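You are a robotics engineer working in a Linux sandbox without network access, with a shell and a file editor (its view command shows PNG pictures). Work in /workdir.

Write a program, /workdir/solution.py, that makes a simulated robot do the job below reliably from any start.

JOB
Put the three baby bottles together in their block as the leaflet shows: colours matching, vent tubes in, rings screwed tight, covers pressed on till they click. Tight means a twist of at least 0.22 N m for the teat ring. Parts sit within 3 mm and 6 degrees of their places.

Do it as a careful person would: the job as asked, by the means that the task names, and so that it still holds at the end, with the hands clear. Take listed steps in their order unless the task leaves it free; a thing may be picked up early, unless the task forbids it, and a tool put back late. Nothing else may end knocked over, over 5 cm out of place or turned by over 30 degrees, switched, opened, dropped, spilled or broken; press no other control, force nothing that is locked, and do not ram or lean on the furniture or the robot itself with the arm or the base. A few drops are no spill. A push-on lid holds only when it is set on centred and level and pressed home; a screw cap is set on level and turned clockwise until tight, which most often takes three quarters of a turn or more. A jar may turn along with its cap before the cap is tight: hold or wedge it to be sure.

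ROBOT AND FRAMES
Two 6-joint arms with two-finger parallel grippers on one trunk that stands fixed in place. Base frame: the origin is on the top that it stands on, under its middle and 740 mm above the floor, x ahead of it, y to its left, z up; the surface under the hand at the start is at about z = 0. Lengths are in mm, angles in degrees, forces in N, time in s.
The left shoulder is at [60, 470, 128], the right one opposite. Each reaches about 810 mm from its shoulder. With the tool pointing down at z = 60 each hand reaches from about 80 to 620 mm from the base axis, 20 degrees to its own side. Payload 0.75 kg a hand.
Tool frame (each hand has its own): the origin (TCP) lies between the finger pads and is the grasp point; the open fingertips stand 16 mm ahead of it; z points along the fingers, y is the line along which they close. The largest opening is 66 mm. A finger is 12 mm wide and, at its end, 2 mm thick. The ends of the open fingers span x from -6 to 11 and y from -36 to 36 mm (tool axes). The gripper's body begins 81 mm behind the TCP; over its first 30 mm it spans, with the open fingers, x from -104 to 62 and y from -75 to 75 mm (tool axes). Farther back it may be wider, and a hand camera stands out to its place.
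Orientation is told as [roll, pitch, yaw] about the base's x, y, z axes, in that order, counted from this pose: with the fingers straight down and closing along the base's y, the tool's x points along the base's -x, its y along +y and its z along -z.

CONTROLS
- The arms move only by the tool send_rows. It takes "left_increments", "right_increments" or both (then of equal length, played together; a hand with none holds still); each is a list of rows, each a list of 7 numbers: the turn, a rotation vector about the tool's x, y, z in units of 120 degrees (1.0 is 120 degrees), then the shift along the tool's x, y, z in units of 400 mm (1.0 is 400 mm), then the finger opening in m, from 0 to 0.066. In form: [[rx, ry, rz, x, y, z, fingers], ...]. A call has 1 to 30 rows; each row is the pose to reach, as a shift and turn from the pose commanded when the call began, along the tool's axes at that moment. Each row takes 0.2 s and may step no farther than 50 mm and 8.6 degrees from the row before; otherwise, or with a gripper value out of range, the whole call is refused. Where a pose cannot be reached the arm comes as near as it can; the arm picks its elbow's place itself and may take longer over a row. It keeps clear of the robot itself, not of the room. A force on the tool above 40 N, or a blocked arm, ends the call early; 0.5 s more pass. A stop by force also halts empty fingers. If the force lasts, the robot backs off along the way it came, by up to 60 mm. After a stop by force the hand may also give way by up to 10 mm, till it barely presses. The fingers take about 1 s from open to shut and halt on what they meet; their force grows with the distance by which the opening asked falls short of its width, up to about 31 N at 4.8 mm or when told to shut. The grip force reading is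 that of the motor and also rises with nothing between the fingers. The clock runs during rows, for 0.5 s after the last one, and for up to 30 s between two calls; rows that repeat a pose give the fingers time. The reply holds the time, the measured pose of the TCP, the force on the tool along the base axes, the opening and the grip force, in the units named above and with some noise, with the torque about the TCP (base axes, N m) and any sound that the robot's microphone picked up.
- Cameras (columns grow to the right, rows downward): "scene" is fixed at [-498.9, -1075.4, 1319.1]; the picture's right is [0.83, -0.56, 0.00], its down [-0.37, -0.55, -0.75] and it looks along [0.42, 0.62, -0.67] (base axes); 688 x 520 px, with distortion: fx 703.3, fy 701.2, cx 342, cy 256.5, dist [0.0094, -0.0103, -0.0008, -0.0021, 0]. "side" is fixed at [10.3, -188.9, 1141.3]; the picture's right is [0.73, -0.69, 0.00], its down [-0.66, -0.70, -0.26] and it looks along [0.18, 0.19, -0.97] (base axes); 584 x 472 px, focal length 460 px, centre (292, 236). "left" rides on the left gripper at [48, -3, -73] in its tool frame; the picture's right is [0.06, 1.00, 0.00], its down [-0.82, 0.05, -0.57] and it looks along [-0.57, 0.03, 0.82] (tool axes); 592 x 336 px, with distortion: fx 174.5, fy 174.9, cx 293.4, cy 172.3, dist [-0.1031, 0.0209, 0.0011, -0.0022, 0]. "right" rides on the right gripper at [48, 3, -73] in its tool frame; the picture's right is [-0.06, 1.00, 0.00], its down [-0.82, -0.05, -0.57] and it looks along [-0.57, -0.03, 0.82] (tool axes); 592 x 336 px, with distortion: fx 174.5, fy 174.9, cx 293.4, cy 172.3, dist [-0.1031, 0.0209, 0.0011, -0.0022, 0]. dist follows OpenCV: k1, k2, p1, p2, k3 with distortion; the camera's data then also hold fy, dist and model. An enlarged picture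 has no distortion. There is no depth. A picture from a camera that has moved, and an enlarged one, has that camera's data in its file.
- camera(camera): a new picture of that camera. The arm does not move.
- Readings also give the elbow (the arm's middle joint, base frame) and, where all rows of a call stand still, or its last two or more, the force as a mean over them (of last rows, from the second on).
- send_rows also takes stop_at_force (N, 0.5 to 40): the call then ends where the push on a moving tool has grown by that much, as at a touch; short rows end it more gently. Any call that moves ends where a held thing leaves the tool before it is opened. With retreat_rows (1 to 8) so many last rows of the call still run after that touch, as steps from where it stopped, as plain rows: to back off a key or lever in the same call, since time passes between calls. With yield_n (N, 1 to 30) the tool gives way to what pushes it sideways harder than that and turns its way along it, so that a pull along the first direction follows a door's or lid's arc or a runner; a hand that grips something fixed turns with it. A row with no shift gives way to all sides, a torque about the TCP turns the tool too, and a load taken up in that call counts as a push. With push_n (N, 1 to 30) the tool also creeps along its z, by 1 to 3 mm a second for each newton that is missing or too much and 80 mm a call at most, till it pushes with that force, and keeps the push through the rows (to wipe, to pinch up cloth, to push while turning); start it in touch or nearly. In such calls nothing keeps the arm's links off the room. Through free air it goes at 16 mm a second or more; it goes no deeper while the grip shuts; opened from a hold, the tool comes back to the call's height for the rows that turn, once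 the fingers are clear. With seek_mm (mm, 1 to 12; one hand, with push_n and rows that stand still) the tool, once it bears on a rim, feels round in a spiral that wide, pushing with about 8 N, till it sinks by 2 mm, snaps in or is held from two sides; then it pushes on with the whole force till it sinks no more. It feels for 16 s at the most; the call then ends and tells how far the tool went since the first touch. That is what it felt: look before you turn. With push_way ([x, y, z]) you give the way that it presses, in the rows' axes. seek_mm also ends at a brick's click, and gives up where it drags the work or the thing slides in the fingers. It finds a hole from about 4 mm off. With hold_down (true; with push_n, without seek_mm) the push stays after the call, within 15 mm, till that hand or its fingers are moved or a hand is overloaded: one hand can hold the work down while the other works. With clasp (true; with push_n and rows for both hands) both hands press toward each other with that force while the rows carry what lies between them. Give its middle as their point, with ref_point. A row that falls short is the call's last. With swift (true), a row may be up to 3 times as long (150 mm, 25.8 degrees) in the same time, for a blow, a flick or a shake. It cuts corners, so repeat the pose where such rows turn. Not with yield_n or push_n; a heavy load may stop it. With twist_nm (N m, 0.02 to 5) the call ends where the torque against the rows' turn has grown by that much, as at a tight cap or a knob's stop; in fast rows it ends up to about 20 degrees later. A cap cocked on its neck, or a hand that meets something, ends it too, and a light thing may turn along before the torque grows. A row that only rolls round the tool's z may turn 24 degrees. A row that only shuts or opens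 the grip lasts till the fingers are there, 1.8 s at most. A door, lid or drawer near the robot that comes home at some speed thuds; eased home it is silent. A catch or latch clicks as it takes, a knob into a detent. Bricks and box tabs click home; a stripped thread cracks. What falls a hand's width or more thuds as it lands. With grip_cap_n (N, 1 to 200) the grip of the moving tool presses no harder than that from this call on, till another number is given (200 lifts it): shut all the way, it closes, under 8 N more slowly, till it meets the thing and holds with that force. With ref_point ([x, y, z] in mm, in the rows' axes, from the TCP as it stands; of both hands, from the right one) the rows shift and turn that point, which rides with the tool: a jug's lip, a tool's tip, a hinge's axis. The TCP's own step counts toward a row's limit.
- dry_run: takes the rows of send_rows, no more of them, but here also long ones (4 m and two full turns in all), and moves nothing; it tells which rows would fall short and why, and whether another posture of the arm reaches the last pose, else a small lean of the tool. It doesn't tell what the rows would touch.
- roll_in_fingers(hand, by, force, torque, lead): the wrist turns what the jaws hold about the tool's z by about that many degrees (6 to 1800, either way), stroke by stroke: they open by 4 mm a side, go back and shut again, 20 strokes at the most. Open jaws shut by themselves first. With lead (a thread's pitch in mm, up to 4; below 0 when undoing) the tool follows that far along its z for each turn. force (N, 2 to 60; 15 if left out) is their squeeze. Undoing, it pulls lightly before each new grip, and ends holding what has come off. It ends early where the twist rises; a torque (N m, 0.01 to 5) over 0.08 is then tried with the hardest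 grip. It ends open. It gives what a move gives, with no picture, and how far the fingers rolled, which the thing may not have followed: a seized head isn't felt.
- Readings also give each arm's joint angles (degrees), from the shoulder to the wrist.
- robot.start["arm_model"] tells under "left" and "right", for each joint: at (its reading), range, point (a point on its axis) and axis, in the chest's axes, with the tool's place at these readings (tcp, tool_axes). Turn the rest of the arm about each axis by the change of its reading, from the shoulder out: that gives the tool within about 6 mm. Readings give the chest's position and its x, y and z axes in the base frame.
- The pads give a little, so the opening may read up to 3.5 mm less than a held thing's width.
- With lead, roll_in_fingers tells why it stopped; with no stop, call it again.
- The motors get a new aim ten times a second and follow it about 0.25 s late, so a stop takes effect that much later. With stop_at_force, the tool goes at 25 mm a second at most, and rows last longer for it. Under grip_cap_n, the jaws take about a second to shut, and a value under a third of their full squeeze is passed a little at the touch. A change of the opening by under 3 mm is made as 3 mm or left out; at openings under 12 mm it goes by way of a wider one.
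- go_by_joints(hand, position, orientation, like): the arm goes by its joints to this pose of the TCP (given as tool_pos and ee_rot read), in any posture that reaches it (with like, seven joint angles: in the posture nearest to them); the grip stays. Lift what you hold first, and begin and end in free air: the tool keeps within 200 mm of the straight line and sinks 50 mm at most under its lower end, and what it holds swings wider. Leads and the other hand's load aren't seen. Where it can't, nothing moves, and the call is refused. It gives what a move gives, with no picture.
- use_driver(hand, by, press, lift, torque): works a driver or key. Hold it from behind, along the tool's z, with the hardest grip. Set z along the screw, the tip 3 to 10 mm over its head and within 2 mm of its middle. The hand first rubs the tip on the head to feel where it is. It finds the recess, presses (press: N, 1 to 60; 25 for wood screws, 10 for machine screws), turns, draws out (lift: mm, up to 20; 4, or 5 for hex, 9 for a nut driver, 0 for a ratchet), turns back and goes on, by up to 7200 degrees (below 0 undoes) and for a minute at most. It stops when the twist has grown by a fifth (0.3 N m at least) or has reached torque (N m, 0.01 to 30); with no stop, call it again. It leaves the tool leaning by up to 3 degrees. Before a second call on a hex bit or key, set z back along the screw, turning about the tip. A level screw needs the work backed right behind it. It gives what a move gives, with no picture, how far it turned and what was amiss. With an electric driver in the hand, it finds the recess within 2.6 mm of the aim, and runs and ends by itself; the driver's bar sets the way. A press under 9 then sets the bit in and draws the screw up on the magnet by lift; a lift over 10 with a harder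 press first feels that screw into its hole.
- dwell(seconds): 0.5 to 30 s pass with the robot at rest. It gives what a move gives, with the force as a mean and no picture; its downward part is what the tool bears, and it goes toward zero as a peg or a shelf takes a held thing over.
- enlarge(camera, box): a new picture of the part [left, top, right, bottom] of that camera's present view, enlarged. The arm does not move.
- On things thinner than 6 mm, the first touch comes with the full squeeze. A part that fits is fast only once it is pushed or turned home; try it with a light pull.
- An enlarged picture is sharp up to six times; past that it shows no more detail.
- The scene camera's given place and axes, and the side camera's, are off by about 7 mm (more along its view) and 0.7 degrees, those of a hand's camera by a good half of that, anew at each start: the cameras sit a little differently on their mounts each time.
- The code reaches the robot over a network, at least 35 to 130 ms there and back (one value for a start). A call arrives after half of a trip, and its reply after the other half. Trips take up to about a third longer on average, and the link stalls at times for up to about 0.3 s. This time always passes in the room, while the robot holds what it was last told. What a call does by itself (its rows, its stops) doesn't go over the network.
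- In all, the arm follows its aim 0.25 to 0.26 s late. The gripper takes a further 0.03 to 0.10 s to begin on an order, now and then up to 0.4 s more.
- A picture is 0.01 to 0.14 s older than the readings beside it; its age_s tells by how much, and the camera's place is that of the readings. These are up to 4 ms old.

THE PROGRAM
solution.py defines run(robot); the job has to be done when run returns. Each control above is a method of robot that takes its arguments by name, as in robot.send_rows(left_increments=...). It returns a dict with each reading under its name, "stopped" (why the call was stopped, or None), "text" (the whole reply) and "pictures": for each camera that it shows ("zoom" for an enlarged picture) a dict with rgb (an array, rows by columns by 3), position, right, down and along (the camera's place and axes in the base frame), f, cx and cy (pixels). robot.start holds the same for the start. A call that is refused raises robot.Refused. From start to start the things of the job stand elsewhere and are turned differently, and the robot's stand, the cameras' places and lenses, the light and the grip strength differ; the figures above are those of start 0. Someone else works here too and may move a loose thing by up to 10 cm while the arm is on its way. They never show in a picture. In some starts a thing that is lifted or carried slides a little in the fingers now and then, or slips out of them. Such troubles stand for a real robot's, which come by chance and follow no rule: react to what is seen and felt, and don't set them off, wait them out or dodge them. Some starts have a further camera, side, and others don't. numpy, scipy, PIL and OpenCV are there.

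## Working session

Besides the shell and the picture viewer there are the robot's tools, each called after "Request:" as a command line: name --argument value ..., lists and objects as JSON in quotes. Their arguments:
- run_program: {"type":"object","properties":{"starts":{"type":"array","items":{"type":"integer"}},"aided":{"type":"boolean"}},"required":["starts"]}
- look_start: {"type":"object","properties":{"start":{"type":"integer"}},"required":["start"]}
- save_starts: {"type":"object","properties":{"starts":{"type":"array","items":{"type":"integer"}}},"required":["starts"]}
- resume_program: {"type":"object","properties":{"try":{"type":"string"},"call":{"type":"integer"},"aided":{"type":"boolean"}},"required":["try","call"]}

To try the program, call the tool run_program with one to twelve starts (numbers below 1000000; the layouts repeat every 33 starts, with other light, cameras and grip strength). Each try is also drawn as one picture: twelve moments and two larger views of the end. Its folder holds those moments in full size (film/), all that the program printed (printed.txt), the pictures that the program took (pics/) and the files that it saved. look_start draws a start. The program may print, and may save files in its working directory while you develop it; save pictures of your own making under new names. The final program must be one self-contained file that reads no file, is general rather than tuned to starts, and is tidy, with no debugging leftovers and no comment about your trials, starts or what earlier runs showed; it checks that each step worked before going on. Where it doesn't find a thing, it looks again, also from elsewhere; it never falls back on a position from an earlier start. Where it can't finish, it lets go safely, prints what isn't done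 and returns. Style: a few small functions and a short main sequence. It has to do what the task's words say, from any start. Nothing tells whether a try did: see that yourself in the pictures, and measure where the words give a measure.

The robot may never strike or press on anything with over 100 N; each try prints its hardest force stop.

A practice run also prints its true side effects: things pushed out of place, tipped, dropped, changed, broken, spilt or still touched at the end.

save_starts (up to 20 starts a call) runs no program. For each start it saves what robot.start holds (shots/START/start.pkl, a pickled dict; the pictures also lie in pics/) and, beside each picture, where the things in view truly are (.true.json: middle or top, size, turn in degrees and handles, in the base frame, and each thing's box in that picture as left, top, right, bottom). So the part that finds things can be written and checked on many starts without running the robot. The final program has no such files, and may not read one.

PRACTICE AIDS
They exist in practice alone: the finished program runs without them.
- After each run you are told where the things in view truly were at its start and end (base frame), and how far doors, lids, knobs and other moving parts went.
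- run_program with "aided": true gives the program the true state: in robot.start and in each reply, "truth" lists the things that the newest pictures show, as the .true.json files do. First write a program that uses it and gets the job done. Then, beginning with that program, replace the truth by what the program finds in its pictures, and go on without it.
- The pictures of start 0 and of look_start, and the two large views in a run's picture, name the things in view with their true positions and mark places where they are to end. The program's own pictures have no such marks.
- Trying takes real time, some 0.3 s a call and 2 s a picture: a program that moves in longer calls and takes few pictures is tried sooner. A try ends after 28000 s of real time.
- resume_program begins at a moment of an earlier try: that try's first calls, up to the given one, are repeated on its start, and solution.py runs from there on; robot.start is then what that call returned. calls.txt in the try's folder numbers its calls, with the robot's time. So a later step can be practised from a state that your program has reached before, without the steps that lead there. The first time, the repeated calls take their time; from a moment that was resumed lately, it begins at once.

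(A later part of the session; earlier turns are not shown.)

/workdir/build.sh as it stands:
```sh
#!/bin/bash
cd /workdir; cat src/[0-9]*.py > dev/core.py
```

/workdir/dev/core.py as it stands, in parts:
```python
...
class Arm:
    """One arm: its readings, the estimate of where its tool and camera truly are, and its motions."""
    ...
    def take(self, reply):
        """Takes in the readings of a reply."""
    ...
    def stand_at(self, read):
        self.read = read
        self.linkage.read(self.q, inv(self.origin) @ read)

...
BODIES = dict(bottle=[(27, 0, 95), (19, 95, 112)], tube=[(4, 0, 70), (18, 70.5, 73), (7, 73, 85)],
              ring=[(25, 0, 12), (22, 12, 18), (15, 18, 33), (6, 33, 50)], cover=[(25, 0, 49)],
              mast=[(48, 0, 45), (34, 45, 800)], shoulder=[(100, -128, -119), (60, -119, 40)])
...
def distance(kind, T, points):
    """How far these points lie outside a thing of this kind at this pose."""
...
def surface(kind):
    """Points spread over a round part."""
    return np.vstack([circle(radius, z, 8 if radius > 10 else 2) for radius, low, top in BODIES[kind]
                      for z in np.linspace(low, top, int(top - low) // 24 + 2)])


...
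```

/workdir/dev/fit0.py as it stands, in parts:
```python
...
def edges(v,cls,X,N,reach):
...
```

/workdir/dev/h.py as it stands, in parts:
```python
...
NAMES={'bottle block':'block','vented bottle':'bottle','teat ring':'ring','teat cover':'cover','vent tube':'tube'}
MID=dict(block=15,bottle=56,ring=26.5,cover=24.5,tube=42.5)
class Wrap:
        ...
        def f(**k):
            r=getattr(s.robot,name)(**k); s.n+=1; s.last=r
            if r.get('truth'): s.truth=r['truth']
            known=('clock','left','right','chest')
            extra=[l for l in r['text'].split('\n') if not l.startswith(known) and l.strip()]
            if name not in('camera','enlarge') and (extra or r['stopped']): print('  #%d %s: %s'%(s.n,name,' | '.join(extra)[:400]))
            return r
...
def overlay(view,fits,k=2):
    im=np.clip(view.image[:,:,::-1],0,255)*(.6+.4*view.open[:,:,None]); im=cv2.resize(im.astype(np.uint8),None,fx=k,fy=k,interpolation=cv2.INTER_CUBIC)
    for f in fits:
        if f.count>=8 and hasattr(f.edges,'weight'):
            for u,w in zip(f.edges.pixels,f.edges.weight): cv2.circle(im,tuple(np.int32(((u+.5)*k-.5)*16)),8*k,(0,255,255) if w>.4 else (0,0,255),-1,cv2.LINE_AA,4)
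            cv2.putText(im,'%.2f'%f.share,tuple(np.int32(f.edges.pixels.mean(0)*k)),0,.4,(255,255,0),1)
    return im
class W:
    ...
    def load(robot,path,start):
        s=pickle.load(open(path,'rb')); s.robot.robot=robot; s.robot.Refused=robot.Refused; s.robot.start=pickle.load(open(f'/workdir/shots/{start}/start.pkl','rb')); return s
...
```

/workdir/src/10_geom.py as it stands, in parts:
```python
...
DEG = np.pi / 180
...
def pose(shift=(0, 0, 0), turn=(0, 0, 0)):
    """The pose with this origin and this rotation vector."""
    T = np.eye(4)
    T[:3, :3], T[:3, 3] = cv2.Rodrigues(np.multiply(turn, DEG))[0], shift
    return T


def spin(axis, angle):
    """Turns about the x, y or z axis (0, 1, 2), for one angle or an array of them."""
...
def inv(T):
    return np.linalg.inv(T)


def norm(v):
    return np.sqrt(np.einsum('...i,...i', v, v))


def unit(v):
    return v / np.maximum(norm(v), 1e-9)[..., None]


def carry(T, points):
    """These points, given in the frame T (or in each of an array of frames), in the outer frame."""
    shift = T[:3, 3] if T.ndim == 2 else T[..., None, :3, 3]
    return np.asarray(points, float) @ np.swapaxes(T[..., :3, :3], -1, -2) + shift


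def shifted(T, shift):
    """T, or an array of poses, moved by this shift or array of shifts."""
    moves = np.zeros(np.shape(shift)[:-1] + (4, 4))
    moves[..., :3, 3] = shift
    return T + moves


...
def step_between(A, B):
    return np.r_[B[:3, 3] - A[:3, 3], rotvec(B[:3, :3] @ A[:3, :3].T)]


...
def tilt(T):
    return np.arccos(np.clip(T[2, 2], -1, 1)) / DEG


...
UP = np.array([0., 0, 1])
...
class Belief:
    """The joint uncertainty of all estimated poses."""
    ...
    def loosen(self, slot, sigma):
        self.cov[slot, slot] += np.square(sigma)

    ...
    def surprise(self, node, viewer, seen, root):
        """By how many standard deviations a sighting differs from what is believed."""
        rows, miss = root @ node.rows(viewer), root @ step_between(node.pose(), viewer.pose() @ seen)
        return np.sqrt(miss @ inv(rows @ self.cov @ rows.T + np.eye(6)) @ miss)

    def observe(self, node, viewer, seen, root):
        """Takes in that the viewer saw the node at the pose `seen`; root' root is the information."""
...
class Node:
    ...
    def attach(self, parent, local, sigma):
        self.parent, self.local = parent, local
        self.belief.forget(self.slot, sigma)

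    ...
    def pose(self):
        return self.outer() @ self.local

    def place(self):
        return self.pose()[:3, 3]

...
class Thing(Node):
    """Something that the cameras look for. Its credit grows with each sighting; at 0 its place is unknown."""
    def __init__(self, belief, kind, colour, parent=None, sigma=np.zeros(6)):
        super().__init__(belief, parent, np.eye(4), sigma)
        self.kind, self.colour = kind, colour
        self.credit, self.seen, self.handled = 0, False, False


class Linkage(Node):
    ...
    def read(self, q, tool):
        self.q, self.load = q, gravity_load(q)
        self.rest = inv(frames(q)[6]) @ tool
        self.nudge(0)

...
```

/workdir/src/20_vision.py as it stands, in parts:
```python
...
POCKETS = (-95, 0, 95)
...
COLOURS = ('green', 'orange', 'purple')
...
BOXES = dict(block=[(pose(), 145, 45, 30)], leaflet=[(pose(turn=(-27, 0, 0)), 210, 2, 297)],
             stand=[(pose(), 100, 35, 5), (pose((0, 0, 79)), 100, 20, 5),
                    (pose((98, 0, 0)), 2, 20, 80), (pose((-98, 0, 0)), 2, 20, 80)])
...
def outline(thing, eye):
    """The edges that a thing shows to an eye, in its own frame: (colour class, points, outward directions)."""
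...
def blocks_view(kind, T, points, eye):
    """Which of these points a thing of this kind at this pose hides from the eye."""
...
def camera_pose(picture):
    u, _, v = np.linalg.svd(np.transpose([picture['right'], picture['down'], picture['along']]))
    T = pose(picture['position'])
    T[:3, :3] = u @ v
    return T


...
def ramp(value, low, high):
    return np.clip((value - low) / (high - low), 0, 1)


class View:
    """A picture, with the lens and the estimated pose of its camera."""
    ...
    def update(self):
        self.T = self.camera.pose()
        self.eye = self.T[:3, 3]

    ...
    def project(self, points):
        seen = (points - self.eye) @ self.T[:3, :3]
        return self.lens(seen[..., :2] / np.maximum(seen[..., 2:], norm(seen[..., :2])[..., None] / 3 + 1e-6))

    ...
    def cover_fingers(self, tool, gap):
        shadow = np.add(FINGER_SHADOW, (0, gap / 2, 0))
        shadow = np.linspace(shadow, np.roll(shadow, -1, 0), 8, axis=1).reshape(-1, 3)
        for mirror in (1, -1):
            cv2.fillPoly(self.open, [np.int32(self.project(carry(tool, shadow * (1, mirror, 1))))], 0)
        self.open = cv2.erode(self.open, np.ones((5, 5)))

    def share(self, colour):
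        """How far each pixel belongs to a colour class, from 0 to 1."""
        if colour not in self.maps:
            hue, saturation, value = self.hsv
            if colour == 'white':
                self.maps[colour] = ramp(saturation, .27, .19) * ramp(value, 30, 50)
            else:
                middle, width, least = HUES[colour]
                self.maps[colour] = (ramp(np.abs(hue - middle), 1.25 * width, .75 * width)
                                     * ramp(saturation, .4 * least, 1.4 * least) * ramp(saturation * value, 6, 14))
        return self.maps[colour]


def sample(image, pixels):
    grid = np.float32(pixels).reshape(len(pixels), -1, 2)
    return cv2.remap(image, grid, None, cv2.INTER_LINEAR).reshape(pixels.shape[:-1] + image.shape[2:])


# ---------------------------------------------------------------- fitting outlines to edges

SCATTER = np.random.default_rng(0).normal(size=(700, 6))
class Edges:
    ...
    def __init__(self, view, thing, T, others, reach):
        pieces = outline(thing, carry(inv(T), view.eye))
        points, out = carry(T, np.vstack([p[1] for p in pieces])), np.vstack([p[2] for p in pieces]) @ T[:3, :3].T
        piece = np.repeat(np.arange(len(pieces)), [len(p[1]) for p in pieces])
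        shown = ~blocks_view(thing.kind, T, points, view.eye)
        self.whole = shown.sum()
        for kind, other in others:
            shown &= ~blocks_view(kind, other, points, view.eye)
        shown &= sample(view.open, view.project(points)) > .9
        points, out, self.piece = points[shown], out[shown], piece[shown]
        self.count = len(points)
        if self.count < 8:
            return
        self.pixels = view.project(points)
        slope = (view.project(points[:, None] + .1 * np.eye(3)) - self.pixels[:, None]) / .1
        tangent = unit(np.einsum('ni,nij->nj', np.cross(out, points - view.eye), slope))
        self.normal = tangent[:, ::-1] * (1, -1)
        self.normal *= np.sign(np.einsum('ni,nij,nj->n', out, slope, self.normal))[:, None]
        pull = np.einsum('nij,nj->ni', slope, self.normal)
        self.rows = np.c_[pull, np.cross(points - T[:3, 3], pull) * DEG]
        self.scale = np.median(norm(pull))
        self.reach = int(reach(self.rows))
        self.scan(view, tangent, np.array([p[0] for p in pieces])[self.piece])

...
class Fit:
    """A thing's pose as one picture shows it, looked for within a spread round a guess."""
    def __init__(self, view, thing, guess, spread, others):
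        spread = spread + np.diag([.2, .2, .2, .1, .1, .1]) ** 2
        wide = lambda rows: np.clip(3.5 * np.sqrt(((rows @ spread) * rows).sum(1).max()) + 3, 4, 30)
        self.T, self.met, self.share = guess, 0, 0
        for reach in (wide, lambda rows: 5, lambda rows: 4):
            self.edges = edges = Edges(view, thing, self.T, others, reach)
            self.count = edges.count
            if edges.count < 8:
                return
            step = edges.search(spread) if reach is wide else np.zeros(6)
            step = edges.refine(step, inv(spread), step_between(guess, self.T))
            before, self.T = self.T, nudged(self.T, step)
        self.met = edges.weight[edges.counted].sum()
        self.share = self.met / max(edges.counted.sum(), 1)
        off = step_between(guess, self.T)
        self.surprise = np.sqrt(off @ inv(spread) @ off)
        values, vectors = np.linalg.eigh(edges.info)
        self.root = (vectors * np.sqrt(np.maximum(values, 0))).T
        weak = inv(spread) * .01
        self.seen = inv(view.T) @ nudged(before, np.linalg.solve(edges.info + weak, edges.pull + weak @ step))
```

Request:
run_program --starts '[0,1,2,3,4,5,6,7,8,9,10]' --aided true

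```text
start 0: the program ran to its end; ended at 103 s after 85 calls; force stops 0; side effects: none; picture: runs/018_start0/film.png
truly, at the start (base frame, mm): bottle block middle [163.0, 148.0, 15.0], turned -105.0 degrees; vented bottle middle [247.0, 561.0, 56.0], turned -42.0 degrees; vent tube middle [475.0, 453.0, 43.0], turned 106.0 degrees; vented bottle middle [300.0, 356.0, 56.0], turned 87.0 degrees; vent tube middle [504.0, 371.0, 43.0], turned 109.0 degrees; vented bottle middle [298.0, 153.0, 56.0], turned 23.0 degrees; vent tube middle [193.0, 452.0, 12.0], turned 3.0 degrees; teat ring middle [142.0, -305.0, 27.0], turned 116.0 degrees; teat cover middle [306.0, 34.0, 25.0], turned -129.0 degrees; teat ring middle [149.0, -198.0, 27.0], turned 139.0 degrees; teat cover middle [375.0, -170.0, 25.0], turned 53.0 degrees; teat ring middle [379.0, 181.0, 27.0], turned 176.0 degrees; teat cover middle [294.0, -383.0, 25.0], turned 172.0 degrees; tube stand middle [420.0, 444.0, 42.0], turned -96.0 degrees; bottle leaflet middle [586.0, 87.0, 133.0], turned -83.0 degrees; milk filters box middle [725.0, -740.0, 80.0], turned -83.0 degrees
truly, at the end (base frame, mm): bottle block middle [163.0, 148.0, 15.0], turned -105.0 degrees; vented bottle middle [247.0, 561.0, 56.0], turned -42.0 degrees; vent tube middle [475.0, 453.0, 43.0], turned 106.0 degrees; vented bottle middle [300.0, 356.0, 56.0], turned 87.0 degrees; vent tube middle [504.0, 371.0, 43.0], turned 109.0 degrees; vented bottle middle [298.0, 153.0, 56.0], turned 23.0 degrees; vent tube middle [193.0, 452.0, 12.0], turned 3.0 degrees; teat ring middle [142.0, -305.0, 27.0], turned 116.0 degrees; teat cover middle [306.0, 34.0, 25.0], turned -129.0 degrees; teat ring middle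 [149.0, -198.0, 27.0], turned 139.0 degrees; teat cover middle [375.0, -170.0, 25.0], turned 53.0 degrees; teat ring middle [379.0, 181.0, 27.0], turned 176.0 degrees; teat cover middle [294.0, -383.0, 25.0], turned 172.0 degrees; tube stand middle [420.0, 444.0, 42.0], turned -96.0 degrees

start 1: the program ran to its end; ended at 101 s after 85 calls; force stops 0; side effects: none; picture: runs/018_start1/film.png
truly, at the start (base frame, mm): bottle block middle [291.0, -128.0, 15.0], turned -176.0 degrees; vented bottle middle [500.0, 386.0, 56.0], turned -179.0 degrees; vent tube middle [397.0, 103.0, 43.0], turned -24.0 degrees; vented bottle middle [249.0, 312.0, 56.0], turned -62.0 degrees; vent tube middle [423.0, 338.0, 16.0], turned 126.0 degrees; vented bottle middle [168.0, 216.0, 56.0], turned -77.0 degrees; vent tube middle [297.0, 52.0, 43.0], turned 124.0 degrees; teat ring middle [325.0, -279.0, 27.0], turned 94.0 degrees; teat cover middle [419.0, -285.0, 25.0], turned 64.0 degrees; teat ring middle [237.0, -379.0, 27.0], turned -69.0 degrees; teat cover middle [542.0, -422.0, 25.0], turned 127.0 degrees; teat ring middle [196.0, 71.0, 27.0], turned -144.0 degrees; teat cover middle [341.0, -564.0, 25.0], turned 75.0 degrees; tube stand middle [409.0, 264.0, 42.0], turned -89.0 degrees; spare teats box middle [725.0, 470.0, 75.0], turned -83.0 degrees
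truly, at the end (base frame, mm): bottle block middle [291.0, -128.0, 15.0], turned -176.0 degrees; vented bottle middle [500.0, 386.0, 56.0], turned -179.0 degrees; vent tube middle [397.0, 103.0, 43.0], turned -24.0 degrees; vented bottle middle [249.0, 312.0, 56.0], turned -62.0 degrees; vent tube middle [423.0, 338.0, 16.0], turned 126.0 degrees; vented bottle middle [168.0, 216.0, 56.0], turned -77.0 degrees; vent tube middle [297.0, 52.0, 43.0], turned 124.0 degrees; teat ring middle [325.0, -279.0, 27.0], turned 94.0 degrees; teat cover middle [419.0, -285.0, 25.0], turned 64.0 degrees; teat ring middle [237.0, -379.0, 27.0], turned -69.0 degrees; teat cover middle [542.0, -422.0, 25.0], turned 127.0 degrees; teat ring middle [196.0, 71.0, 27.0], turned -144.0 degrees; teat cover middle [341.0, -564.0, 25.0], turned 75.0 degrees; tube stand middle [409.0, 264.0, 42.0], turned -89.0 degrees

start 2: the program ran to its end; ended at 103 s after 85 calls; force stops 0; side effects: none; picture: runs/018_start2/film.png
truly, at the start (base frame, mm): bottle block middle [181.0, -27.0, 15.0], turned -76.0 degrees; vented bottle middle [129.0, 274.0, 56.0], turned -119.0 degrees; vent tube middle [146.0, 389.0, 53.0], turned -101.0 degrees; vented bottle middle [332.0, -97.0, 56.0], turned 174.0 degrees; vent tube middle [376.0, 80.0, 43.0], turned 152.0 degrees; vented bottle middle [245.0, 348.0, 56.0], turned -83.0 degrees; vent tube middle [323.0, 427.0, 43.0], turned 68.0 degrees; teat ring middle [318.0, -219.0, 27.0], turned -161.0 degrees; teat cover middle [152.0, -353.0, 25.0], turned 148.0 degrees; teat ring middle [295.0, -301.0, 27.0], turned 178.0 degrees; teat cover middle [436.0, -454.0, 25.0], turned 99.0 degrees; teat ring middle [108.0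, -250.0, 27.0], turned -106.0 degrees; teat cover middle [228.0, -437.0, 25.0], turned -130.0 degrees; bottle leaflet middle [539.0, -146.0, 133.0], turned -83.0 degrees; tube stand middle [355.0, 280.0, 42.0], turned -90.0 degrees
truly, at the end (base frame, mm): bottle block middle [181.0, -27.0, 15.0], turned -76.0 degrees; vented bottle middle [129.0, 274.0, 56.0], turned -119.0 degrees; vent tube middle [146.0, 389.0, 53.0], turned -101.0 degrees; vented bottle middle [332.0, -97.0, 56.0], turned 174.0 degrees; vent tube middle [376.0, 80.0, 43.0], turned 152.0 degrees; vented bottle middle [245.0, 348.0, 56.0], turned -83.0 degrees; vent tube middle [323.0, 427.0, 43.0], turned 68.0 degrees; teat ring middle [318.0, -219.0, 27.0], turned -161.0 degrees; teat cover middle [152.0, -353.0, 25.0], turned 148.0 degrees; teat ring middle [295.0, -301.0, 27.0], turned 178.0 degrees; teat cover middle [436.0, -454.0, 25.0], turned 99.0 degrees; teat ring middle [108.0, -250.0, 27.0], turned -106.0 degrees; teat cover middle [228.0, -437.0, 25.0], turned -130.0 degrees; tube stand middle [355.0, 280.0, 42.0], turned -90.0 degrees

start 3: the program ran to its end; ended at 101 s after 85 calls; force stops 0; side effects: none; picture: runs/018_start3/film.png
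truly, at the start (base frame, mm): bottle block middle [202.0, -163.0, 15.0], turned -97.0 degrees; vented bottle middle [321.0, 510.0, 56.0], turned -74.0 degrees; vent tube middle [352.0, 201.0, 43.0], turned -22.0 degrees; vented bottle middle [70.0, 290.0, 56.0], turned -122.0 degrees; vent tube middle [300.0, 33.0, 43.0], turned 14.0 degrees; vented bottle middle [209.0, 267.0, 56.0], turned 76.0 degrees; vent tube middle [221.0, 100.0, 12.0], turned 179.0 degrees; teat ring middle [274.0, -363.0, 27.0], turned -15.0 degrees; teat cover middle [359.0, -362.0, 25.0], turned 88.0 degrees; teat ring middle [395.0, -264.0, 27.0], turned -13.0 degrees; teat cover middle [400.0, -64.0, 25.0], turned 92.0 degrees; teat ring middle [419.0, 25.0, 27.0], turned -26.0 degrees; teat cover middle [381.0, -166.0, 25.0], turned 77.0 degrees; bottle leaflet middle [606.0, 80.0, 133.0], turned -93.0 degrees; tube stand middle [405.0, 330.0, 42.0], turned -90.0 degrees
truly, at the end (base frame, mm): bottle block middle [202.0, -163.0, 15.0], turned -97.0 degrees; vented bottle middle [321.0, 510.0, 56.0], turned -74.0 degrees; vent tube middle [352.0, 201.0, 43.0], turned -22.0 degrees; vented bottle middle [70.0, 290.0, 56.0], turned -122.0 degrees; vent tube middle [300.0, 33.0, 43.0], turned 14.0 degrees; vented bottle middle [209.0, 267.0, 56.0], turned 76.0 degrees; vent tube middle [221.0, 100.0, 12.0], turned 179.0 degrees; teat ring middle [274.0, -363.0, 27.0], turned -15.0 degrees; teat cover middle [359.0, -362.0, 25.0], turned 88.0 degrees; teat ring middle [395.0, -264.0, 27.0], turned -13.0 degrees; teat cover middle [400.0, -64.0, 25.0], turned 92.0 degrees; teat ring middle [419.0, 25.0, 27.0], turned -26.0 degrees; teat cover middle [381.0, -166.0, 25.0], turned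 77.0 degrees; tube stand middle [405.0, 330.0, 42.0], turned -90.0 degrees

start 4: the program ran to its end; ended at 96 s after 85 calls; force stops 0; side effects: none; picture: runs/018_start4/film.png
truly, at the start (base frame, mm): bottle block middle [208.0, -102.0, 15.0], turned -57.0 degrees; vented bottle middle [240.0, 350.0, 56.0], turned 28.0 degrees; vent tube middle [388.0, 393.0, 43.0], turned -8.0 degrees; vented bottle middle [258.0, 128.0, 56.0], turned -170.0 degrees; vent tube middle [370.0, -23.0, 43.0], turned 84.0 degrees; vented bottle middle [436.0, 55.0, 56.0], turned 166.0 degrees; vent tube middle [197.0, 240.0, 12.0], turned 75.0 degrees; teat ring middle [253.0, -329.0, 27.0], turned 177.0 degrees; teat cover middle [367.0, -330.0, 25.0], turned 167.0 degrees; teat ring middle [289.0, -431.0, 27.0], turned -161.0 degrees; teat cover middle [373.0, -111.0, 25.0], turned -163.0 degrees; teat ring middle [442.0, -408.0, 27.0], turned 157.0 degrees; teat cover middle [352.0, -513.0, 25.0], turned -89.0 degrees; tube stand middle [405.0, 230.0, 42.0], turned -90.0 degrees; spare teats box middle [725.0, 420.0, 75.0], turned -83.0 degrees; bottle leaflet middle [590.0, -74.0, 133.0], turned -90.0 degrees
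truly, at the end (base frame, mm): bottle block middle [208.0, -102.0, 15.0], turned -57.0 degrees; vented bottle middle [240.0, 350.0, 56.0], turned 28.0 degrees; vent tube middle [388.0, 393.0, 43.0], turned -8.0 degrees; vented bottle middle [258.0, 128.0, 56.0], turned -170.0 degrees; vent tube middle [370.0, -23.0, 43.0], turned 84.0 degrees; vented bottle middle [436.0, 55.0, 56.0], turned 166.0 degrees; vent tube middle [197.0, 240.0, 12.0], turned 75.0 degrees; teat ring middle [253.0, -329.0, 27.0], turned 177.0 degrees; teat cover middle [367.0, -330.0, 25.0], turned 167.0 degrees; teat ring middle [289.0, -431.0, 27.0], turned -161.0 degrees; teat cover middle [373.0, -111.0, 25.0], turned -163.0 degrees; teat ring middle [442.0, -408.0, 27.0], turned 157.0 degrees; teat cover middle [352.0, -513.0, 25.0], turned -89.0 degrees; tube stand middle [405.0, 230.0, 42.0], turned -90.0 degrees

start 5: the program ran to its end; ended at 107 s after 85 calls; force stops 0; side effects: none; picture: runs/018_start5/film.png
truly, at the start (base frame, mm): bottle block middle [274.0, 90.0, 15.0], turned -89.0 degrees; vented bottle middle [208.0, 534.0, 56.0], turned 67.0 degrees; vent tube middle [503.0, 416.0, 43.0], turned -47.0 degrees; vented bottle middle [213.0, 317.0, 56.0], turned -76.0 degrees; vent tube middle [396.0, 192.0, 43.0], turned 27.0 degrees; vented bottle middle [299.0, 438.0, 56.0], turned -120.0 degrees; vent tube middle [155.0, 136.0, 12.0], turned -2.0 degrees; teat ring middle [79.0, -150.0, 27.0], turned -146.0 degrees; teat cover middle [398.0, 17.0, 25.0], turned 170.0 degrees; teat ring middle [240.0, -197.0, 27.0], turned -80.0 degrees; teat cover middle [383.0, -261.0, 25.0], turned -74.0 degrees; teat ring middle [124.0,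 168.0, 27.0], turned 135.0 degrees; teat cover middle [390.0, -77.0, 25.0], turned -133.0 degrees; tube stand middle [405.0, 430.0, 42.0], turned -90.0 degrees; bottle leaflet middle [600.0, 68.0, 133.0], turned -82.0 degrees
truly, at the end (base frame, mm): bottle block middle [274.0, 90.0, 15.0], turned -89.0 degrees; vented bottle middle [208.0, 534.0, 56.0], turned 67.0 degrees; vent tube middle [503.0, 416.0, 43.0], turned -47.0 degrees; vented bottle middle [213.0, 317.0, 56.0], turned -76.0 degrees; vent tube middle [396.0, 192.0, 43.0], turned 27.0 degrees; vented bottle middle [299.0, 438.0, 56.0], turned -120.0 degrees; vent tube middle [155.0, 136.0, 12.0], turned -2.0 degrees; teat ring middle [79.0, -150.0, 27.0], turned -146.0 degrees; teat cover middle [398.0, 17.0, 25.0], turned 170.0 degrees; teat ring middle [240.0, -197.0, 27.0], turned -80.0 degrees; teat cover middle [383.0, -261.0, 25.0], turned -74.0 degrees; teat ring middle [124.0, 168.0, 27.0], turned 135.0 degrees; teat cover middle [390.0, -77.0, 25.0], turned -133.0 degrees; tube stand middle [405.0, 430.0, 42.0], turned -90.0 degrees

start 6: the program ran to its end; ended at 99 s after 85 calls; force stops 0; side effects: none; picture: runs/018_start6/film.png
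truly, at the start (base frame, mm): bottle block middle [119.0, -30.0, 15.0], turned 90.0 degrees; vented bottle middle [184.0, 315.0, 56.0], turned -118.0 degrees; vent tube middle [202.0, 208.0, 43.0], turned -68.0 degrees; vented bottle middle [52.0, 169.0, 56.0], turned 11.0 degrees; vent tube middle [317.0, 62.0, 43.0], turned 153.0 degrees; vented bottle middle [-31.0, 297.0, 56.0], turned -95.0 degrees; vent tube middle [306.0, 381.0, 12.0], turned 117.0 degrees; teat ring middle [261.0, -148.0, 27.0], turned -179.0 degrees; teat cover middle [187.0, -283.0, 25.0], turned 166.0 degrees; teat ring middle [317.0, -292.0, 27.0], turned -95.0 degrees; teat cover middle [327.0, -465.0, 25.0], turned 99.0 degrees; teat ring middle [291.0, -578.0, 27.0], turned 114.0 degrees; teat cover middle [202.0, -530.0, 25.0], turned 111.0 degrees; bottle leaflet middle [488.0, 25.0, 133.0], turned -86.0 degrees; tube stand middle [305.0, 230.0, 42.0], turned -90.0 degrees
truly, at the end (base frame, mm): bottle block middle [119.0, -30.0, 15.0], turned 90.0 degrees; vented bottle middle [184.0, 315.0, 56.0], turned -118.0 degrees; vent tube middle [202.0, 208.0, 43.0], turned -68.0 degrees; vented bottle middle [52.0, 169.0, 56.0], turned 11.0 degrees; vent tube middle [317.0, 62.0, 43.0], turned 153.0 degrees; vented bottle middle [-31.0, 297.0, 56.0], turned -95.0 degrees; vent tube middle [306.0, 381.0, 12.0], turned 117.0 degrees; teat ring middle [261.0, -148.0, 27.0], turned -179.0 degrees; teat cover middle [187.0, -283.0, 25.0], turned 166.0 degrees; teat ring middle [317.0, -292.0, 27.0], turned -95.0 degrees; teat cover middle [327.0, -465.0, 25.0], turned 99.0 degrees; teat ring middle [291.0, -578.0, 27.0], turned 114.0 degrees; teat cover middle [202.0, -530.0, 25.0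], turned 111.0 degrees; tube stand middle [305.0, 230.0, 42.0], turned -90.0 degrees

start 7: the program ran to its end; ended at 98 s after 85 calls; force stops 0; side effects: none; picture: runs/018_start7/film.png
truly, at the start (base frame, mm): bottle block middle [218.0, -133.0, 15.0], turned -42.0 degrees; vented bottle middle [184.0, 387.0, 56.0], turned 153.0 degrees; vent tube middle [498.0, 315.0, 43.0], turned 159.0 degrees; vented bottle middle [297.0, 76.0, 56.0], turned 41.0 degrees; vent tube middle [177.0, 131.0, 43.0], turned -170.0 degrees; vented bottle middle [162.0, 298.0, 56.0], turned -19.0 degrees; vent tube middle [286.0, 244.0, 12.0], turned 14.0 degrees; teat ring middle [468.0, -436.0, 27.0], turned 88.0 degrees; teat cover middle [359.0, -325.0, 25.0], turned -143.0 degrees; teat ring middle [278.0, -553.0, 27.0], turned 161.0 degrees; teat cover middle [250.0, -367.0, 25.0], turned -51.0 degrees; teat ring middle [130.0, -328.0, 27.0], turned 169.0 degrees; teat cover middle [403.0, -567.0, 25.0], turned 180.0 degrees; tube stand middle [405.0, 230.0, 42.0], turned -90.0 degrees; spare teats box middle [725.0, 420.0, 75.0], turned -83.0 degrees; bottle leaflet middle [532.0, -124.0, 133.0], turned -83.0 degrees
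truly, at the end (base frame, mm): bottle block middle [218.0, -133.0, 15.0], turned -42.0 degrees; vented bottle middle [184.0, 387.0, 56.0], turned 153.0 degrees; vent tube middle [498.0, 315.0, 43.0], turned 159.0 degrees; vented bottle middle [297.0, 76.0, 56.0], turned 41.0 degrees; vent tube middle [177.0, 131.0, 43.0], turned -170.0 degrees; vented bottle middle [162.0, 298.0, 56.0], turned -19.0 degrees; vent tube middle [286.0, 244.0, 12.0], turned 14.0 degrees; teat ring middle [468.0, -436.0, 27.0], turned 88.0 degrees; teat cover middle [359.0, -325.0, 25.0], turned -143.0 degrees; teat ring middle [278.0, -553.0, 27.0], turned 161.0 degrees; teat cover middle [250.0, -367.0, 25.0], turned -51.0 degrees; teat ring middle [130.0, -328.0, 27.0], turned 169.0 degrees; teat cover middle [403.0, -567.0, 25.0], turned 180.0 degrees; tube stand middle [405.0, 230.0, 42.0], turned -90.0 degrees

start 8: the program ran to its end; ended at 100 s after 85 calls; force stops 0; side effects: none; picture: runs/018_start8/film.png
truly, at the start (base frame, mm): bottle block middle [232.0, 99.0, 15.0], turned 0.0 degrees; vented bottle middle [85.0, 328.0, 56.0], turned -33.0 degrees; vent tube middle [433.0, 270.0, 43.0], turned -65.0 degrees; vented bottle middle [153.0, -33.0, 56.0], turned -5.0 degrees; vent tube middle [162.0, 228.0, 43.0], turned -57.0 degrees; vented bottle middle [265.0, 248.0, 56.0], turned 69.0 degrees; vent tube middle [437.0, 415.0, 12.0], turned -83.0 degrees; teat ring middle [365.0, -436.0, 27.0], turned 96.0 degrees; teat cover middle [349.0, -256.0, 25.0], turned -123.0 degrees; teat ring middle [353.0, -71.0, 27.0], turned -73.0 degrees; teat cover middle [151.0, -300.0, 25.0], turned -72.0 degrees; teat ring middle [182.0, -186.0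, 27.0], turned 47.0 degrees; teat cover middle [232.0, -102.0, 25.0], turned 163.0 degrees; tube stand middle [355.0, 330.0, 42.0], turned -90.0 degrees; bottle leaflet middle [552.0, 10.0, 133.0], turned -84.0 degrees
truly, at the end (base frame, mm): bottle block middle [232.0, 99.0, 15.0], turned 0.0 degrees; vented bottle middle [85.0, 328.0, 56.0], turned -33.0 degrees; vent tube middle [433.0, 270.0, 43.0], turned -65.0 degrees; vented bottle middle [153.0, -33.0, 56.0], turned -5.0 degrees; vent tube middle [162.0, 228.0, 43.0], turned -57.0 degrees; vented bottle middle [265.0, 248.0, 56.0], turned 69.0 degrees; vent tube middle [437.0, 415.0, 12.0], turned -83.0 degrees; teat ring middle [365.0, -436.0, 27.0], turned 96.0 degrees; teat cover middle [349.0, -256.0, 25.0], turned -123.0 degrees; teat ring middle [353.0, -71.0, 27.0], turned -73.0 degrees; teat cover middle [151.0, -300.0, 25.0], turned -72.0 degrees; teat ring middle [182.0, -186.0, 27.0], turned 47.0 degrees; teat cover middle [232.0, -102.0, 25.0], turned 163.0 degrees; tube stand middle [355.0, 330.0, 42.0], turned -90.0 degrees

start 9: the program ran to its end; ended at 101 s after 85 calls; force stops 0; side effects: none; picture: runs/018_start9/film.png
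truly, at the start (base frame, mm): bottle block middle [177.0, -50.0, 15.0], turned 99.0 degrees; vented bottle middle [366.0, 11.0, 56.0], turned 171.0 degrees; vent tube middle [448.0, 296.0, 43.0], turned -113.0 degrees; vented bottle middle [316.0, 93.0, 56.0], turned 115.0 degrees; vent tube middle [199.0, 314.0, 43.0], turned 137.0 degrees; vented bottle middle [256.0, 411.0, 56.0], turned -150.0 degrees; vent tube middle [416.0, 106.0, 42.0], turned -24.0 degrees; teat ring middle [457.0, -309.0, 27.0], turned -134.0 degrees; teat cover middle [216.0, -452.0, 25.0], turned 36.0 degrees; teat ring middle [285.0, -284.0, 27.0], turned -2.0 degrees; teat cover middle [322.0, -183.0, 25.0], turned 160.0 degrees; teat ring middle [208.0, -329.0, 27.0], turned 157.0 degrees; teat cover middle [296.0, -387.0, 25.0], turned 175.0 degrees; tube stand middle [405.0, 230.0, 42.0], turned -90.0 degrees; bottle leaflet middle [591.0, -38.0, 133.0], turned -83.0 degrees
truly, at the end (base frame, mm): bottle block middle [177.0, -50.0, 15.0], turned 99.0 degrees; vented bottle middle [366.0, 11.0, 56.0], turned 171.0 degrees; vent tube middle [448.0, 296.0, 43.0], turned -113.0 degrees; vented bottle middle [316.0, 93.0, 56.0], turned 115.0 degrees; vent tube middle [199.0, 314.0, 43.0], turned 137.0 degrees; vented bottle middle [256.0, 411.0, 56.0], turned -150.0 degrees; vent tube middle [416.0, 106.0, 42.0], turned -24.0 degrees; teat ring middle [457.0, -309.0, 27.0], turned -134.0 degrees; teat cover middle [216.0, -452.0, 25.0], turned 36.0 degrees; teat ring middle [285.0, -284.0, 27.0], turned -2.0 degrees; teat cover middle [322.0, -183.0, 25.0], turned 160.0 degrees; teat ring middle [208.0, -329.0, 27.0], turned 157.0 degrees; teat cover middle [296.0, -387.0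, 25.0], turned 175.0 degrees; tube stand middle [405.0, 230.0, 42.0], turned -90.0 degrees

start 10: the program ran to its end; ended at 107 s after 85 calls; force stops 0; side effects: none; picture: runs/018_start10/film.png
truly, at the start (base frame, mm): bottle block middle [309.0, 14.0, 15.0], turned -93.0 degrees; vented bottle middle [346.0, 481.0, 56.0], turned -12.0 degrees; vent tube middle [187.0, 141.0, 43.0], turned 61.0 degrees; vented bottle middle [191.0, 65.0, 56.0], turned -21.0 degrees; vent tube middle [245.0, 233.0, 43.0], turned 78.0 degrees; vented bottle middle [90.0, 264.0, 56.0], turned 116.0 degrees; vent tube middle [425.0, 181.0, 12.0], turned 158.0 degrees; teat ring middle [327.0, -436.0, 27.0], turned 50.0 degrees; teat cover middle [386.0, -211.0, 25.0], turned -157.0 degrees; teat ring middle [109.0, -262.0, 27.0], turned 160.0 degrees; teat cover middle [456.0, -352.0, 25.0], turned 179.0 degrees; teat ring middle [420.0, -25.0, 27.0], turned 79.0 degrees; teat cover middle [305.0, -345.0, 25.0], turned -159.0 degrees; bottle leaflet middle [582.0, -44.0, 133.0], turned -95.0 degrees; tube stand middle [405.0, 330.0, 42.0], turned -90.0 degrees
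truly, at the end (base frame, mm): bottle block middle [309.0, 14.0, 15.0], turned -93.0 degrees; vented bottle middle [346.0, 481.0, 56.0], turned -12.0 degrees; vent tube middle [187.0, 141.0, 43.0], turned 61.0 degrees; vented bottle middle [191.0, 65.0, 56.0], turned -21.0 degrees; vent tube middle [245.0, 233.0, 43.0], turned 78.0 degrees; vented bottle middle [90.0, 264.0, 56.0], turned 116.0 degrees; vent tube middle [425.0, 181.0, 12.0], turned 158.0 degrees; teat ring middle [327.0, -436.0, 27.0], turned 50.0 degrees; teat cover middle [386.0, -211.0, 25.0], turned -157.0 degrees; teat ring middle [109.0, -262.0, 27.0], turned 160.0 degrees; teat cover middle [456.0, -352.0, 25.0], turned 179.0 degrees; teat ring middle [420.0, -25.0, 27.0], turned 79.0 degrees; teat cover middle [305.0, -345.0, 25.0], turned -159.0 degrees; tube stand middle [405.0, 330.0, 42.0], turned -90.0 degrees
```

```bash
cd /workdir; cat > src/45_search.py <<'E'


# ---------------------------------------------------------------- finding things in a picture

# For each kind: the height of its middle, the tilts at which it can rest, the least share of its edges to be met.
MIDDLE = dict(block=30, stand=84, leaflet=0, bottle=54, tube=72, ring=9, cover=25)
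RESTS = dict(bottle=(0, 90), tube=(0, 78.5), ring=(0, 117), cover=(0, 90, 180))
CONVINCING = dict(block=.55, stand=.55, leaflet=.45, bottle=.5, tube=.62, ring=.55, cover=.68)


def resting(kind, lean):
    """The pose of a thing that rests on the table at this tilt, with its middle over the origin."""
    T = spin(1, lean) @ pose(-MIDDLE[kind] * UP)
    return shifted(T, -UP * carry(T, surface(kind) if lean else [(0, 0, 0)])[:, 2].min())


def spots_for(view, thing, height, step, others):
    """The points at this height where the picture shows the thing's colour and nothing known explains it."""
    bounds = np.s_[300:640:step, -400:400:step] if thing.kind == 'leaflet' else np.s_[-90:660:step, -740:720:step]
    spots = np.mgrid[bounds].reshape(2, -1).T
    spots = np.c_[spots, np.full(len(spots), height)]
    if thing.kind != 'leaflet':
        shows = view.share(thing.colour) * view.open * (view.pale() if thing.colour == 'white' else 1)
        shows = cv2.dilate(shows, np.ones((int(view.focal[0] / 22) if thing.kind == 'ring' else 3,) * 2))
        spots = spots[(sample(shows, view.project(spots)) > .5) & (unit(view.eye - spots)[:, 2] > .5)]
    for kind, T in others:
        behind = spots + (0 if kind in BOXES else 80) * unit(spots - view.eye)
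        spots = spots[~blocks_view(kind, T, behind, view.eye) & (distance(kind, T, spots) > 4)]
    return spots


def contrast(view, thing, poses, width):
    """For each pose, how far the thing's colour lies inside its outline and not outside."""
    pieces = outline(thing, np.array([0, -250, 500.] if thing.kind in BOXES else [250., 0, 350]))
    points, out = (np.vstack([p[i] for p in pieces if p[0] == thing.colour]) for i in (1, 2))
    points, out = (a[::len(a) // 30 + 1] for a in (points, out))
    inner, outer = (view.project(carry(poses, points + side * out)) for side in (-min(width, 3), width))
    share = view.share(thing.colour)
    if thing.colour == 'white':
        brighter = (sample(view.hsv[2], inner) + 1) / (sample(view.hsv[2], outer) + 1)
        score = sample(share, inner) * ramp(brighter, 1.03, 1.2)
    else:
        score = np.maximum(sample(share, inner) - sample(share, outer), 0)
    return (score * sample(view.open, outer)).mean(1)


def likely_poses(view, thing, lean, others):
    """A few rough poses at which the picture may show the thing, resting at this tilt."""
    rest, step = resting(thing.kind, lean), 8 if thing.kind in BOXES else 4
    spots = spots_for(view, thing, carry(rest, MIDDLE[thing.kind] * UP)[2], step, others)
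    yaws = (np.arange(-115, -64, 3) if thing.kind == 'leaflet' else np.arange(0, 180, 5) if thing.kind in BOXES
            else np.arange(0, 360, 10) if lean % 180 else np.zeros(1))
    poses = shifted(spin(2, yaws) @ rest, spots[:, None] * (1, 1, 0)).reshape(-1, 4, 4)
    if not len(poses):
        return
    if thing.kind in BODIES:
        eye = np.einsum('ni,nij->nj', view.eye - poses[:, :3, 3], poses[:, :3, :3])
        poses = poses @ spin(2, np.arctan2(eye[:, 1], eye[:, 0]) / DEG)
    scores = np.concatenate([contrast(view, thing, poses[i:i + 4000], step) for i in range(0, len(poses), 4000)])
    middles = carry(poses, [MIDDLE[thing.kind] * UP])[:, 0]
    for _ in range(5):
        best = np.argmax(scores)
        if scores[best] < .2:
            return
        yield poses[best]
        scores[norm(middles - middles[best]) < 4 * step] = 0


def search(view, thing, others, leans):
    """Convincing fits of the thing in this picture, the best first."""
    spread = np.diag([6, 6, 6, 2.5, 2.5, 4]) ** 2
    fits = [Fit(view, thing, T, spread, others) for lean in leans for T in likely_poses(view, thing, lean, others)]
    fits = [fit for fit in fits if fit.share > CONVINCING[thing.kind] and fit.shown > .55]
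    return sorted(fits, key=lambda fit: -fit.share * (1 + fit.shown))
E
python3 - <<'E'
p='src/20_vision.py'; s=open(p).read()
s=s.replace('''        return self.maps[colour]

''','''        return self.maps[colour]

    def pale(self):
        """Which pixels are brighter than the table round them."""
        value = self.hsv[2]
        weight = self.open * self.share('white') + 1e-3
        blur = lambda a: cv2.blur(a, (int(self.focal[0] / 2),) * 2)
        return value > 1.06 * blur(value * weight) / blur(weight)

''')
s=s.replace('''    grid = np.float32(pixels).reshape(len(pixels), -1, 2)
    return cv2.remap(image, grid, None, cv2.INTER_LINEAR).reshape(pixels.shape[:-1] + image.shape[2:])
''','''    """The image's values at an array of pixels; 0 outside it."""
    flat = np.float32(pixels).reshape(-1, 2)
    grid = np.pad(flat, ((0, 512 - len(flat) % 512), (0, 0))).reshape(-1, 512, 2)
    values = cv2.remap(image, grid, None, cv2.INTER_LINEAR).reshape((-1,) + image.shape[2:])
    return values[:len(flat)].reshape(pixels.shape[:-1] + image.shape[2:])
''')
s=s.replace("        self.whole = shown.sum()","        whole = shown.sum()")
s=s.replace("        self.count = len(points)\n","        self.count, self.shown = len(points), len(points) / whole\n")
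s=s.replace("            self.count = edges.count\n","            self.shown = edges.shown\n")
s=s.replace("self.T, self.met, self.share = guess, 0, 0","self.guess, self.T, self.met, self.share = guess, guess, 0, 0")
s=s.replace("""        off = step_between(guess, self.T)
        self.surprise = np.sqrt(off @ inv(spread) @ off)
""","""        off = step_between(guess, self.T)
        self.stretch = np.sqrt(off @ inv(spread) @ off)
""")
open(p,'w').write(s)
E
cat > src/50_scene.py <<'E'


# ---------------------------------------------------------------- the scene

FLAT, LOOSE = [40, 40, .5, .3, .3, 20], [40, 40, 5, 5, 5, 20]
DRIFT, BUMP = np.array([.1, .1, .03, .03, .03, .03]), np.array([2, 2, 1.5, 1.5, 1.5, 1])
SURE = 2


class Scene:
    """The arms, and all that is known about the things on the table."""

    def __init__(self, robot):
        self.robot, self.belief = robot, Belief()
        self.arms = [Arm(robot, self.belief, side) for side in ('left', 'right')]
        kinds = ([('block', 'wood'), ('stand', 'white'), ('leaflet', 'white')]
                 + [(kind, colour) for kind in ('bottle', 'ring') for colour in COLOURS]
                 + [('tube', 'blue'), ('cover', 'white')] * 3)
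        self.things = [Thing(self.belief, kind, colour) for kind, colour in kinds]
        self.block, self.stand, self.leaflet = self.things[:3]
        self.marks = np.zeros((len(POCKETS), len(COLOURS)))

    def parts(self, kind):
        return [thing for thing in self.things if thing.kind == kind]

    def others(self, *left_out):
        return [(thing.kind, thing.pose()) for thing in self.things if thing.credit and thing not in left_out]

    def obstacles(self, *left_out):
        fixed = [('mast', pose((-10, 0, 0)))] + [('shoulder', arm.origin) for arm in self.arms]
        return fixed + self.others(*left_out, *[arm.held for arm in self.arms])

    def look(self, arm, box=None, wanted=()):
        """Takes a picture, follows the known things in it and searches it for the wanted ones."""
        reply = self.robot.enlarge(camera=arm.side, box=box) if box else self.robot.camera(camera=arm.side)
        picture = reply['pictures']['zoom' if box else arm.side]
        arm.stand_at(camera_pose(picture) @ inv(arm.mount))
        view = View(picture, arm.camera, arm.gains)
        if not arm.held and not box:
            arm.fingers.gap = arm.gap
            fit = Fit(view, arm.fingers, arm.fingers.pose(), self.belief.spread(arm.fingers, arm.camera), [])
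            if fit.share > .5:
                self.accept(view, arm.fingers, fit)
        view.cover_fingers(arm.tool.pose(), arm.gap)
        for thing in self.things:
            if thing.credit:
                self.follow(view, thing)
        self.discover(view, [thing for thing in wanted if not thing.credit])
        if self.block.seen:
            self.read_marks(view)
        return view

    def accept(self, view, thing, fit):
        self.belief.observe(thing, view.camera, fit.seen, fit.root)
        view.update()
        thing.seen = True

    def follow(self, view, thing):
        """Fits a thing near where it is believed to be, and keeps count of how well that goes."""
        thing.seen = False
        self.belief.loosen(thing.slot, DRIFT)
        spread = self.belief.spread(thing, view.camera) + np.diag(BUMP ** 2)
        fit = Fit(view, thing, thing.pose(), spread, self.others(thing))
        if fit.share > .8 * CONVINCING[thing.kind] and fit.met > 12 and fit.stretch < 5:
            if self.belief.surprise(thing, view.camera, fit.seen, fit.root) > 4.5:
                self.belief.loosen(thing.slot, 2 * BUMP)
            self.accept(view, thing, fit)
            if norm(view.eye - thing.seen_from) > 60 and fit.share > CONVINCING[thing.kind]:
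                thing.credit, thing.seen_from = min(thing.credit + 1, SURE + 1), view.eye
        elif fit.shown > .6 and unit(view.eye - thing.place())[2] > .6 and not thing.parent:
            thing.credit -= 1

    def discover(self, view, wanted):
        """Searches a picture for things whose places are unknown."""
        hopeless = set()
        for thing in wanted:
            if (thing.kind, thing.colour) in hopeless:
                continue
            leans = RESTS[thing.kind] if thing.handled or thing.kind == 'tube' else [0]
            fits = search(view, thing, self.others(), leans)
            if not fits:
                hopeless.add((thing.kind, thing.colour))
                continue
            thing.attach(None, fits[0].guess, LOOSE if len(leans) > 1 else FLAT)
            thing.credit, thing.seen_from = 1, view.eye
            self.accept(view, thing, fits[0])
            if thing is self.block:
                self.marks[:] = 0

    def read_marks(self, view):
        """Adds up which colours show on the block's top beside each pocket."""
        for votes, x in zip(self.marks, POCKETS):
            points = carry(self.block.pose(), [(x + dx, y, 30) for dx in range(-20, 21, 5) for y in (-37, 37)])
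            for kind, T in self.others(self.block):
                points = points[~blocks_view(kind, T, points, view.eye)]
            pixels = view.project(points)
            votes += [sample(view.share(colour) * view.open, pixels).sum() for colour in COLOURS]
E
python3 - <<'E'
p='/workdir/src/10_geom.py'; s=open(p).read()
s=s.replace("self.credit, self.seen, self.handled = 0, False, False","self.credit, self.seen, self.seen_from, self.handled = 0, False, np.zeros(3), False")
open(p,'w').write(s)
p='/workdir/dev/h.py'; s=open(p).read()
s=s.replace("if f.count>=8 and hasattr","if hasattr")
s=s.replace("NAMES={","NAMES={'tube stand':'stand','bottle leaflet':'leaflet',")
s=s.replace("MID=dict(block=15,","MID=dict(stand=42,leaflet=0,block=15,")
s+='''
def truth_list(truth):
    out=[]; nb=nr=0; cols=['purple','orange','green']
    for t in truth:
        if t['name'] not in NAMES: continue
        k=NAMES[t['name']]; col=None; c=np.array(t['centre'],float)
        if k=='bottle': col=cols[nb%3]; nb+=1
        if k=='ring': col=cols[nr%3]; nr+=1
        if k=='leaflet': c=carry(pose(c*[1,1,0],(0,0,t['yaw'])),(0,-96.5,0))
        out.append((k,col,c,t))
    return out
def err(t,TL,colour=True):
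    c=carry(t.pose(),(0,0,MID[t.kind])); L=[u for u in TL if u[0]==t.kind and (not colour or u[1] in(None,t.colour))]
    if not L: return np.full(3,99.),None
    u=min(L,key=lambda u:norm(u[2]-c)); return c-u[2],u[3]
'''
open(p,'w').write(s)
E
./build.sh; cat > dev/t9.py <<'E'
from h import *
import glob,core
class Fake:
    def __init__(s,st): s.start=st
    def camera(s,**k): return s.next
    enlarge=camera
def unpack(d):
    p=dict(d['pic']); p['rgb']=cv2.imdecode(p['rgb'],1); return dict(d['r'],pictures={d['side']:p,'zoom':p})
LAY=pickle.load(open('/workdir/v/layouts.pkl','rb'))
def one(s,verbose=False):
    st,data=pickle.load(open(sorted(glob.glob(f'/workdir/runs/*_start{s}/data.pkl'))[-1],'rb')); R=Fake(st); S=Scene(R); TL=truth_list(st['truth']); t0=time.time(); log=[]; done=None
    for n,d in enumerate(data):
        a=S.arms[d['side']=='right']
        if d['box'] is None: a.take(d['r0'])
        R.next=unpack(d); before=[t.credit for t in S.things]
        v=S.look(a,d['box'],S.things)
        for t,c in zip(S.things,before):
            if t.credit and not c:
                e,u=err(t,TL); bad=norm(e)>45 or abs(tilt(t.pose())-u['tilt'])>25
                if bad: log.append('%d+%s%s'%(n,t.kind,np.int32(t.place()[:2])))
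            if t.credit<c and c>1 or (c and not t.credit and norm(err(t,TL)[0])<30): log.append('%d-%s'%(n,t.kind))
        if verbose: print(n,''.join(str(t.credit) for t in S.things))
        if done is None and all(t.credit>=SURE for t in S.things): done=n
        if n==29: first=''.join(str(t.credit) for t in S.things); E=[norm(err(t,TL)[0]) for t in S.things if t.credit]
        if n>=29 and done is not None: break
    return '%d t%.0f %s done %s err %s marks %s %s'%(s,time.time()-t0,first,done,np.int32(E),np.int32(S.marks[:,[0,2]]).ravel(),' '.join(log))
if __name__=='__main__':
    from multiprocessing import Pool
    cv2.setNumThreads(1)
    for r in Pool(2).imap(one,[int(x) for x in sys.argv[1:]]): print(r,flush=True)
E
cd dev; export OMP_NUM_THREADS=1 OPENBLAS_NUM_THREADS=1; python3 t9.py 0 1 2 3 4 5 6 7 8 9 10
```

```text
0 t11 233330331333333 done 51 err [90  6  8  6  5  4  4  4  4  4  4  5  4  5] marks [ 0  0 82  0  0  0] 7+block[144  59] 24-block 26-block 34-tube 39-block 51-cover
1 t10 333333333333332 done 24 err [  3  17 171   5   6  12   4   7   7   2   5   2   7   2   9] marks [55  0  0  0  0 71] 6-stand 6+leaflet[551 -27] 7+block[ 346 -123] 9+ring[ 296 -385] 9+ring[ 377 -280] 9+cover[ 474 -282] 12-stand 14-stand
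2 t14 333230133333221 done 42 err [14  9 12  7 10  9 10 10  9 11 10 10  8 10] marks [117   0   0   0   0  99] 38-tube
3 t13 333213333333333 done None err [  7   9 126  14 590  14   4   6   3   5   3   5   2   5   4] marks [102   0   0   0   0 186] 3+leaflet[516 202] 6+bottle[574 -51] 21+bottle[ 227 -135] 24+bottle[208 -99] 27+bottle[ 169 -224] 29+bottle[ 166 -293] 54+bottle[580 -46]
4 t10 333332333333313 done 33 err [4 1 7 3 1 1 7 9 5 1 5 3 4 1 8] marks [110   0   0   0   0  82] 0+tube[376 403] 24-tube
5 t10 333010233333333 done 42 err [  4   3 118 545   5   4   4   3   4   3   4   2   4] marks [131   0   0   0   0 119] 3+leaflet[488 171] 6+bottle[584 -79]
6 t15 333010133333133 done None err [ 8  2  5  2  9  7  6 13  6  4  8  4  8] marks [  0 169   0   0 144   0] 
7 t12 333030113333333 done 42 err [3 7 8 5 1 1 1 5 1 5 2 5 1] marks [91  0  0  0  0 91] 
8 t17 233210133313332 done None err [13 15 16 14 14 13 14 14 15 13 15 14 15 14] marks [ 0 35  0  0 14  0] 15-ring 15-ring 15-cover 17-ring 21-block 21-bottle 21-cover 23-block 23-bottle 23-cover 24-bottle 24-bottle 24-ring 24-cover 25-ring 39-block 39-ring 41-ring 42-cover 51-cover 54-block 54-bottle 56-block 56-bottle
9 t12 333033333333332 done 36 err [ 3  2  7  2  2  4 11  4  1  3  1  3  1  3] marks [  0 120   0   0  99   0] 
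10 t11 333033333333333 done 42 err [3 5 7 2 7 3 3 0 4 2 5 1 4 1] marks [125   0   0   0   0 132] 
```

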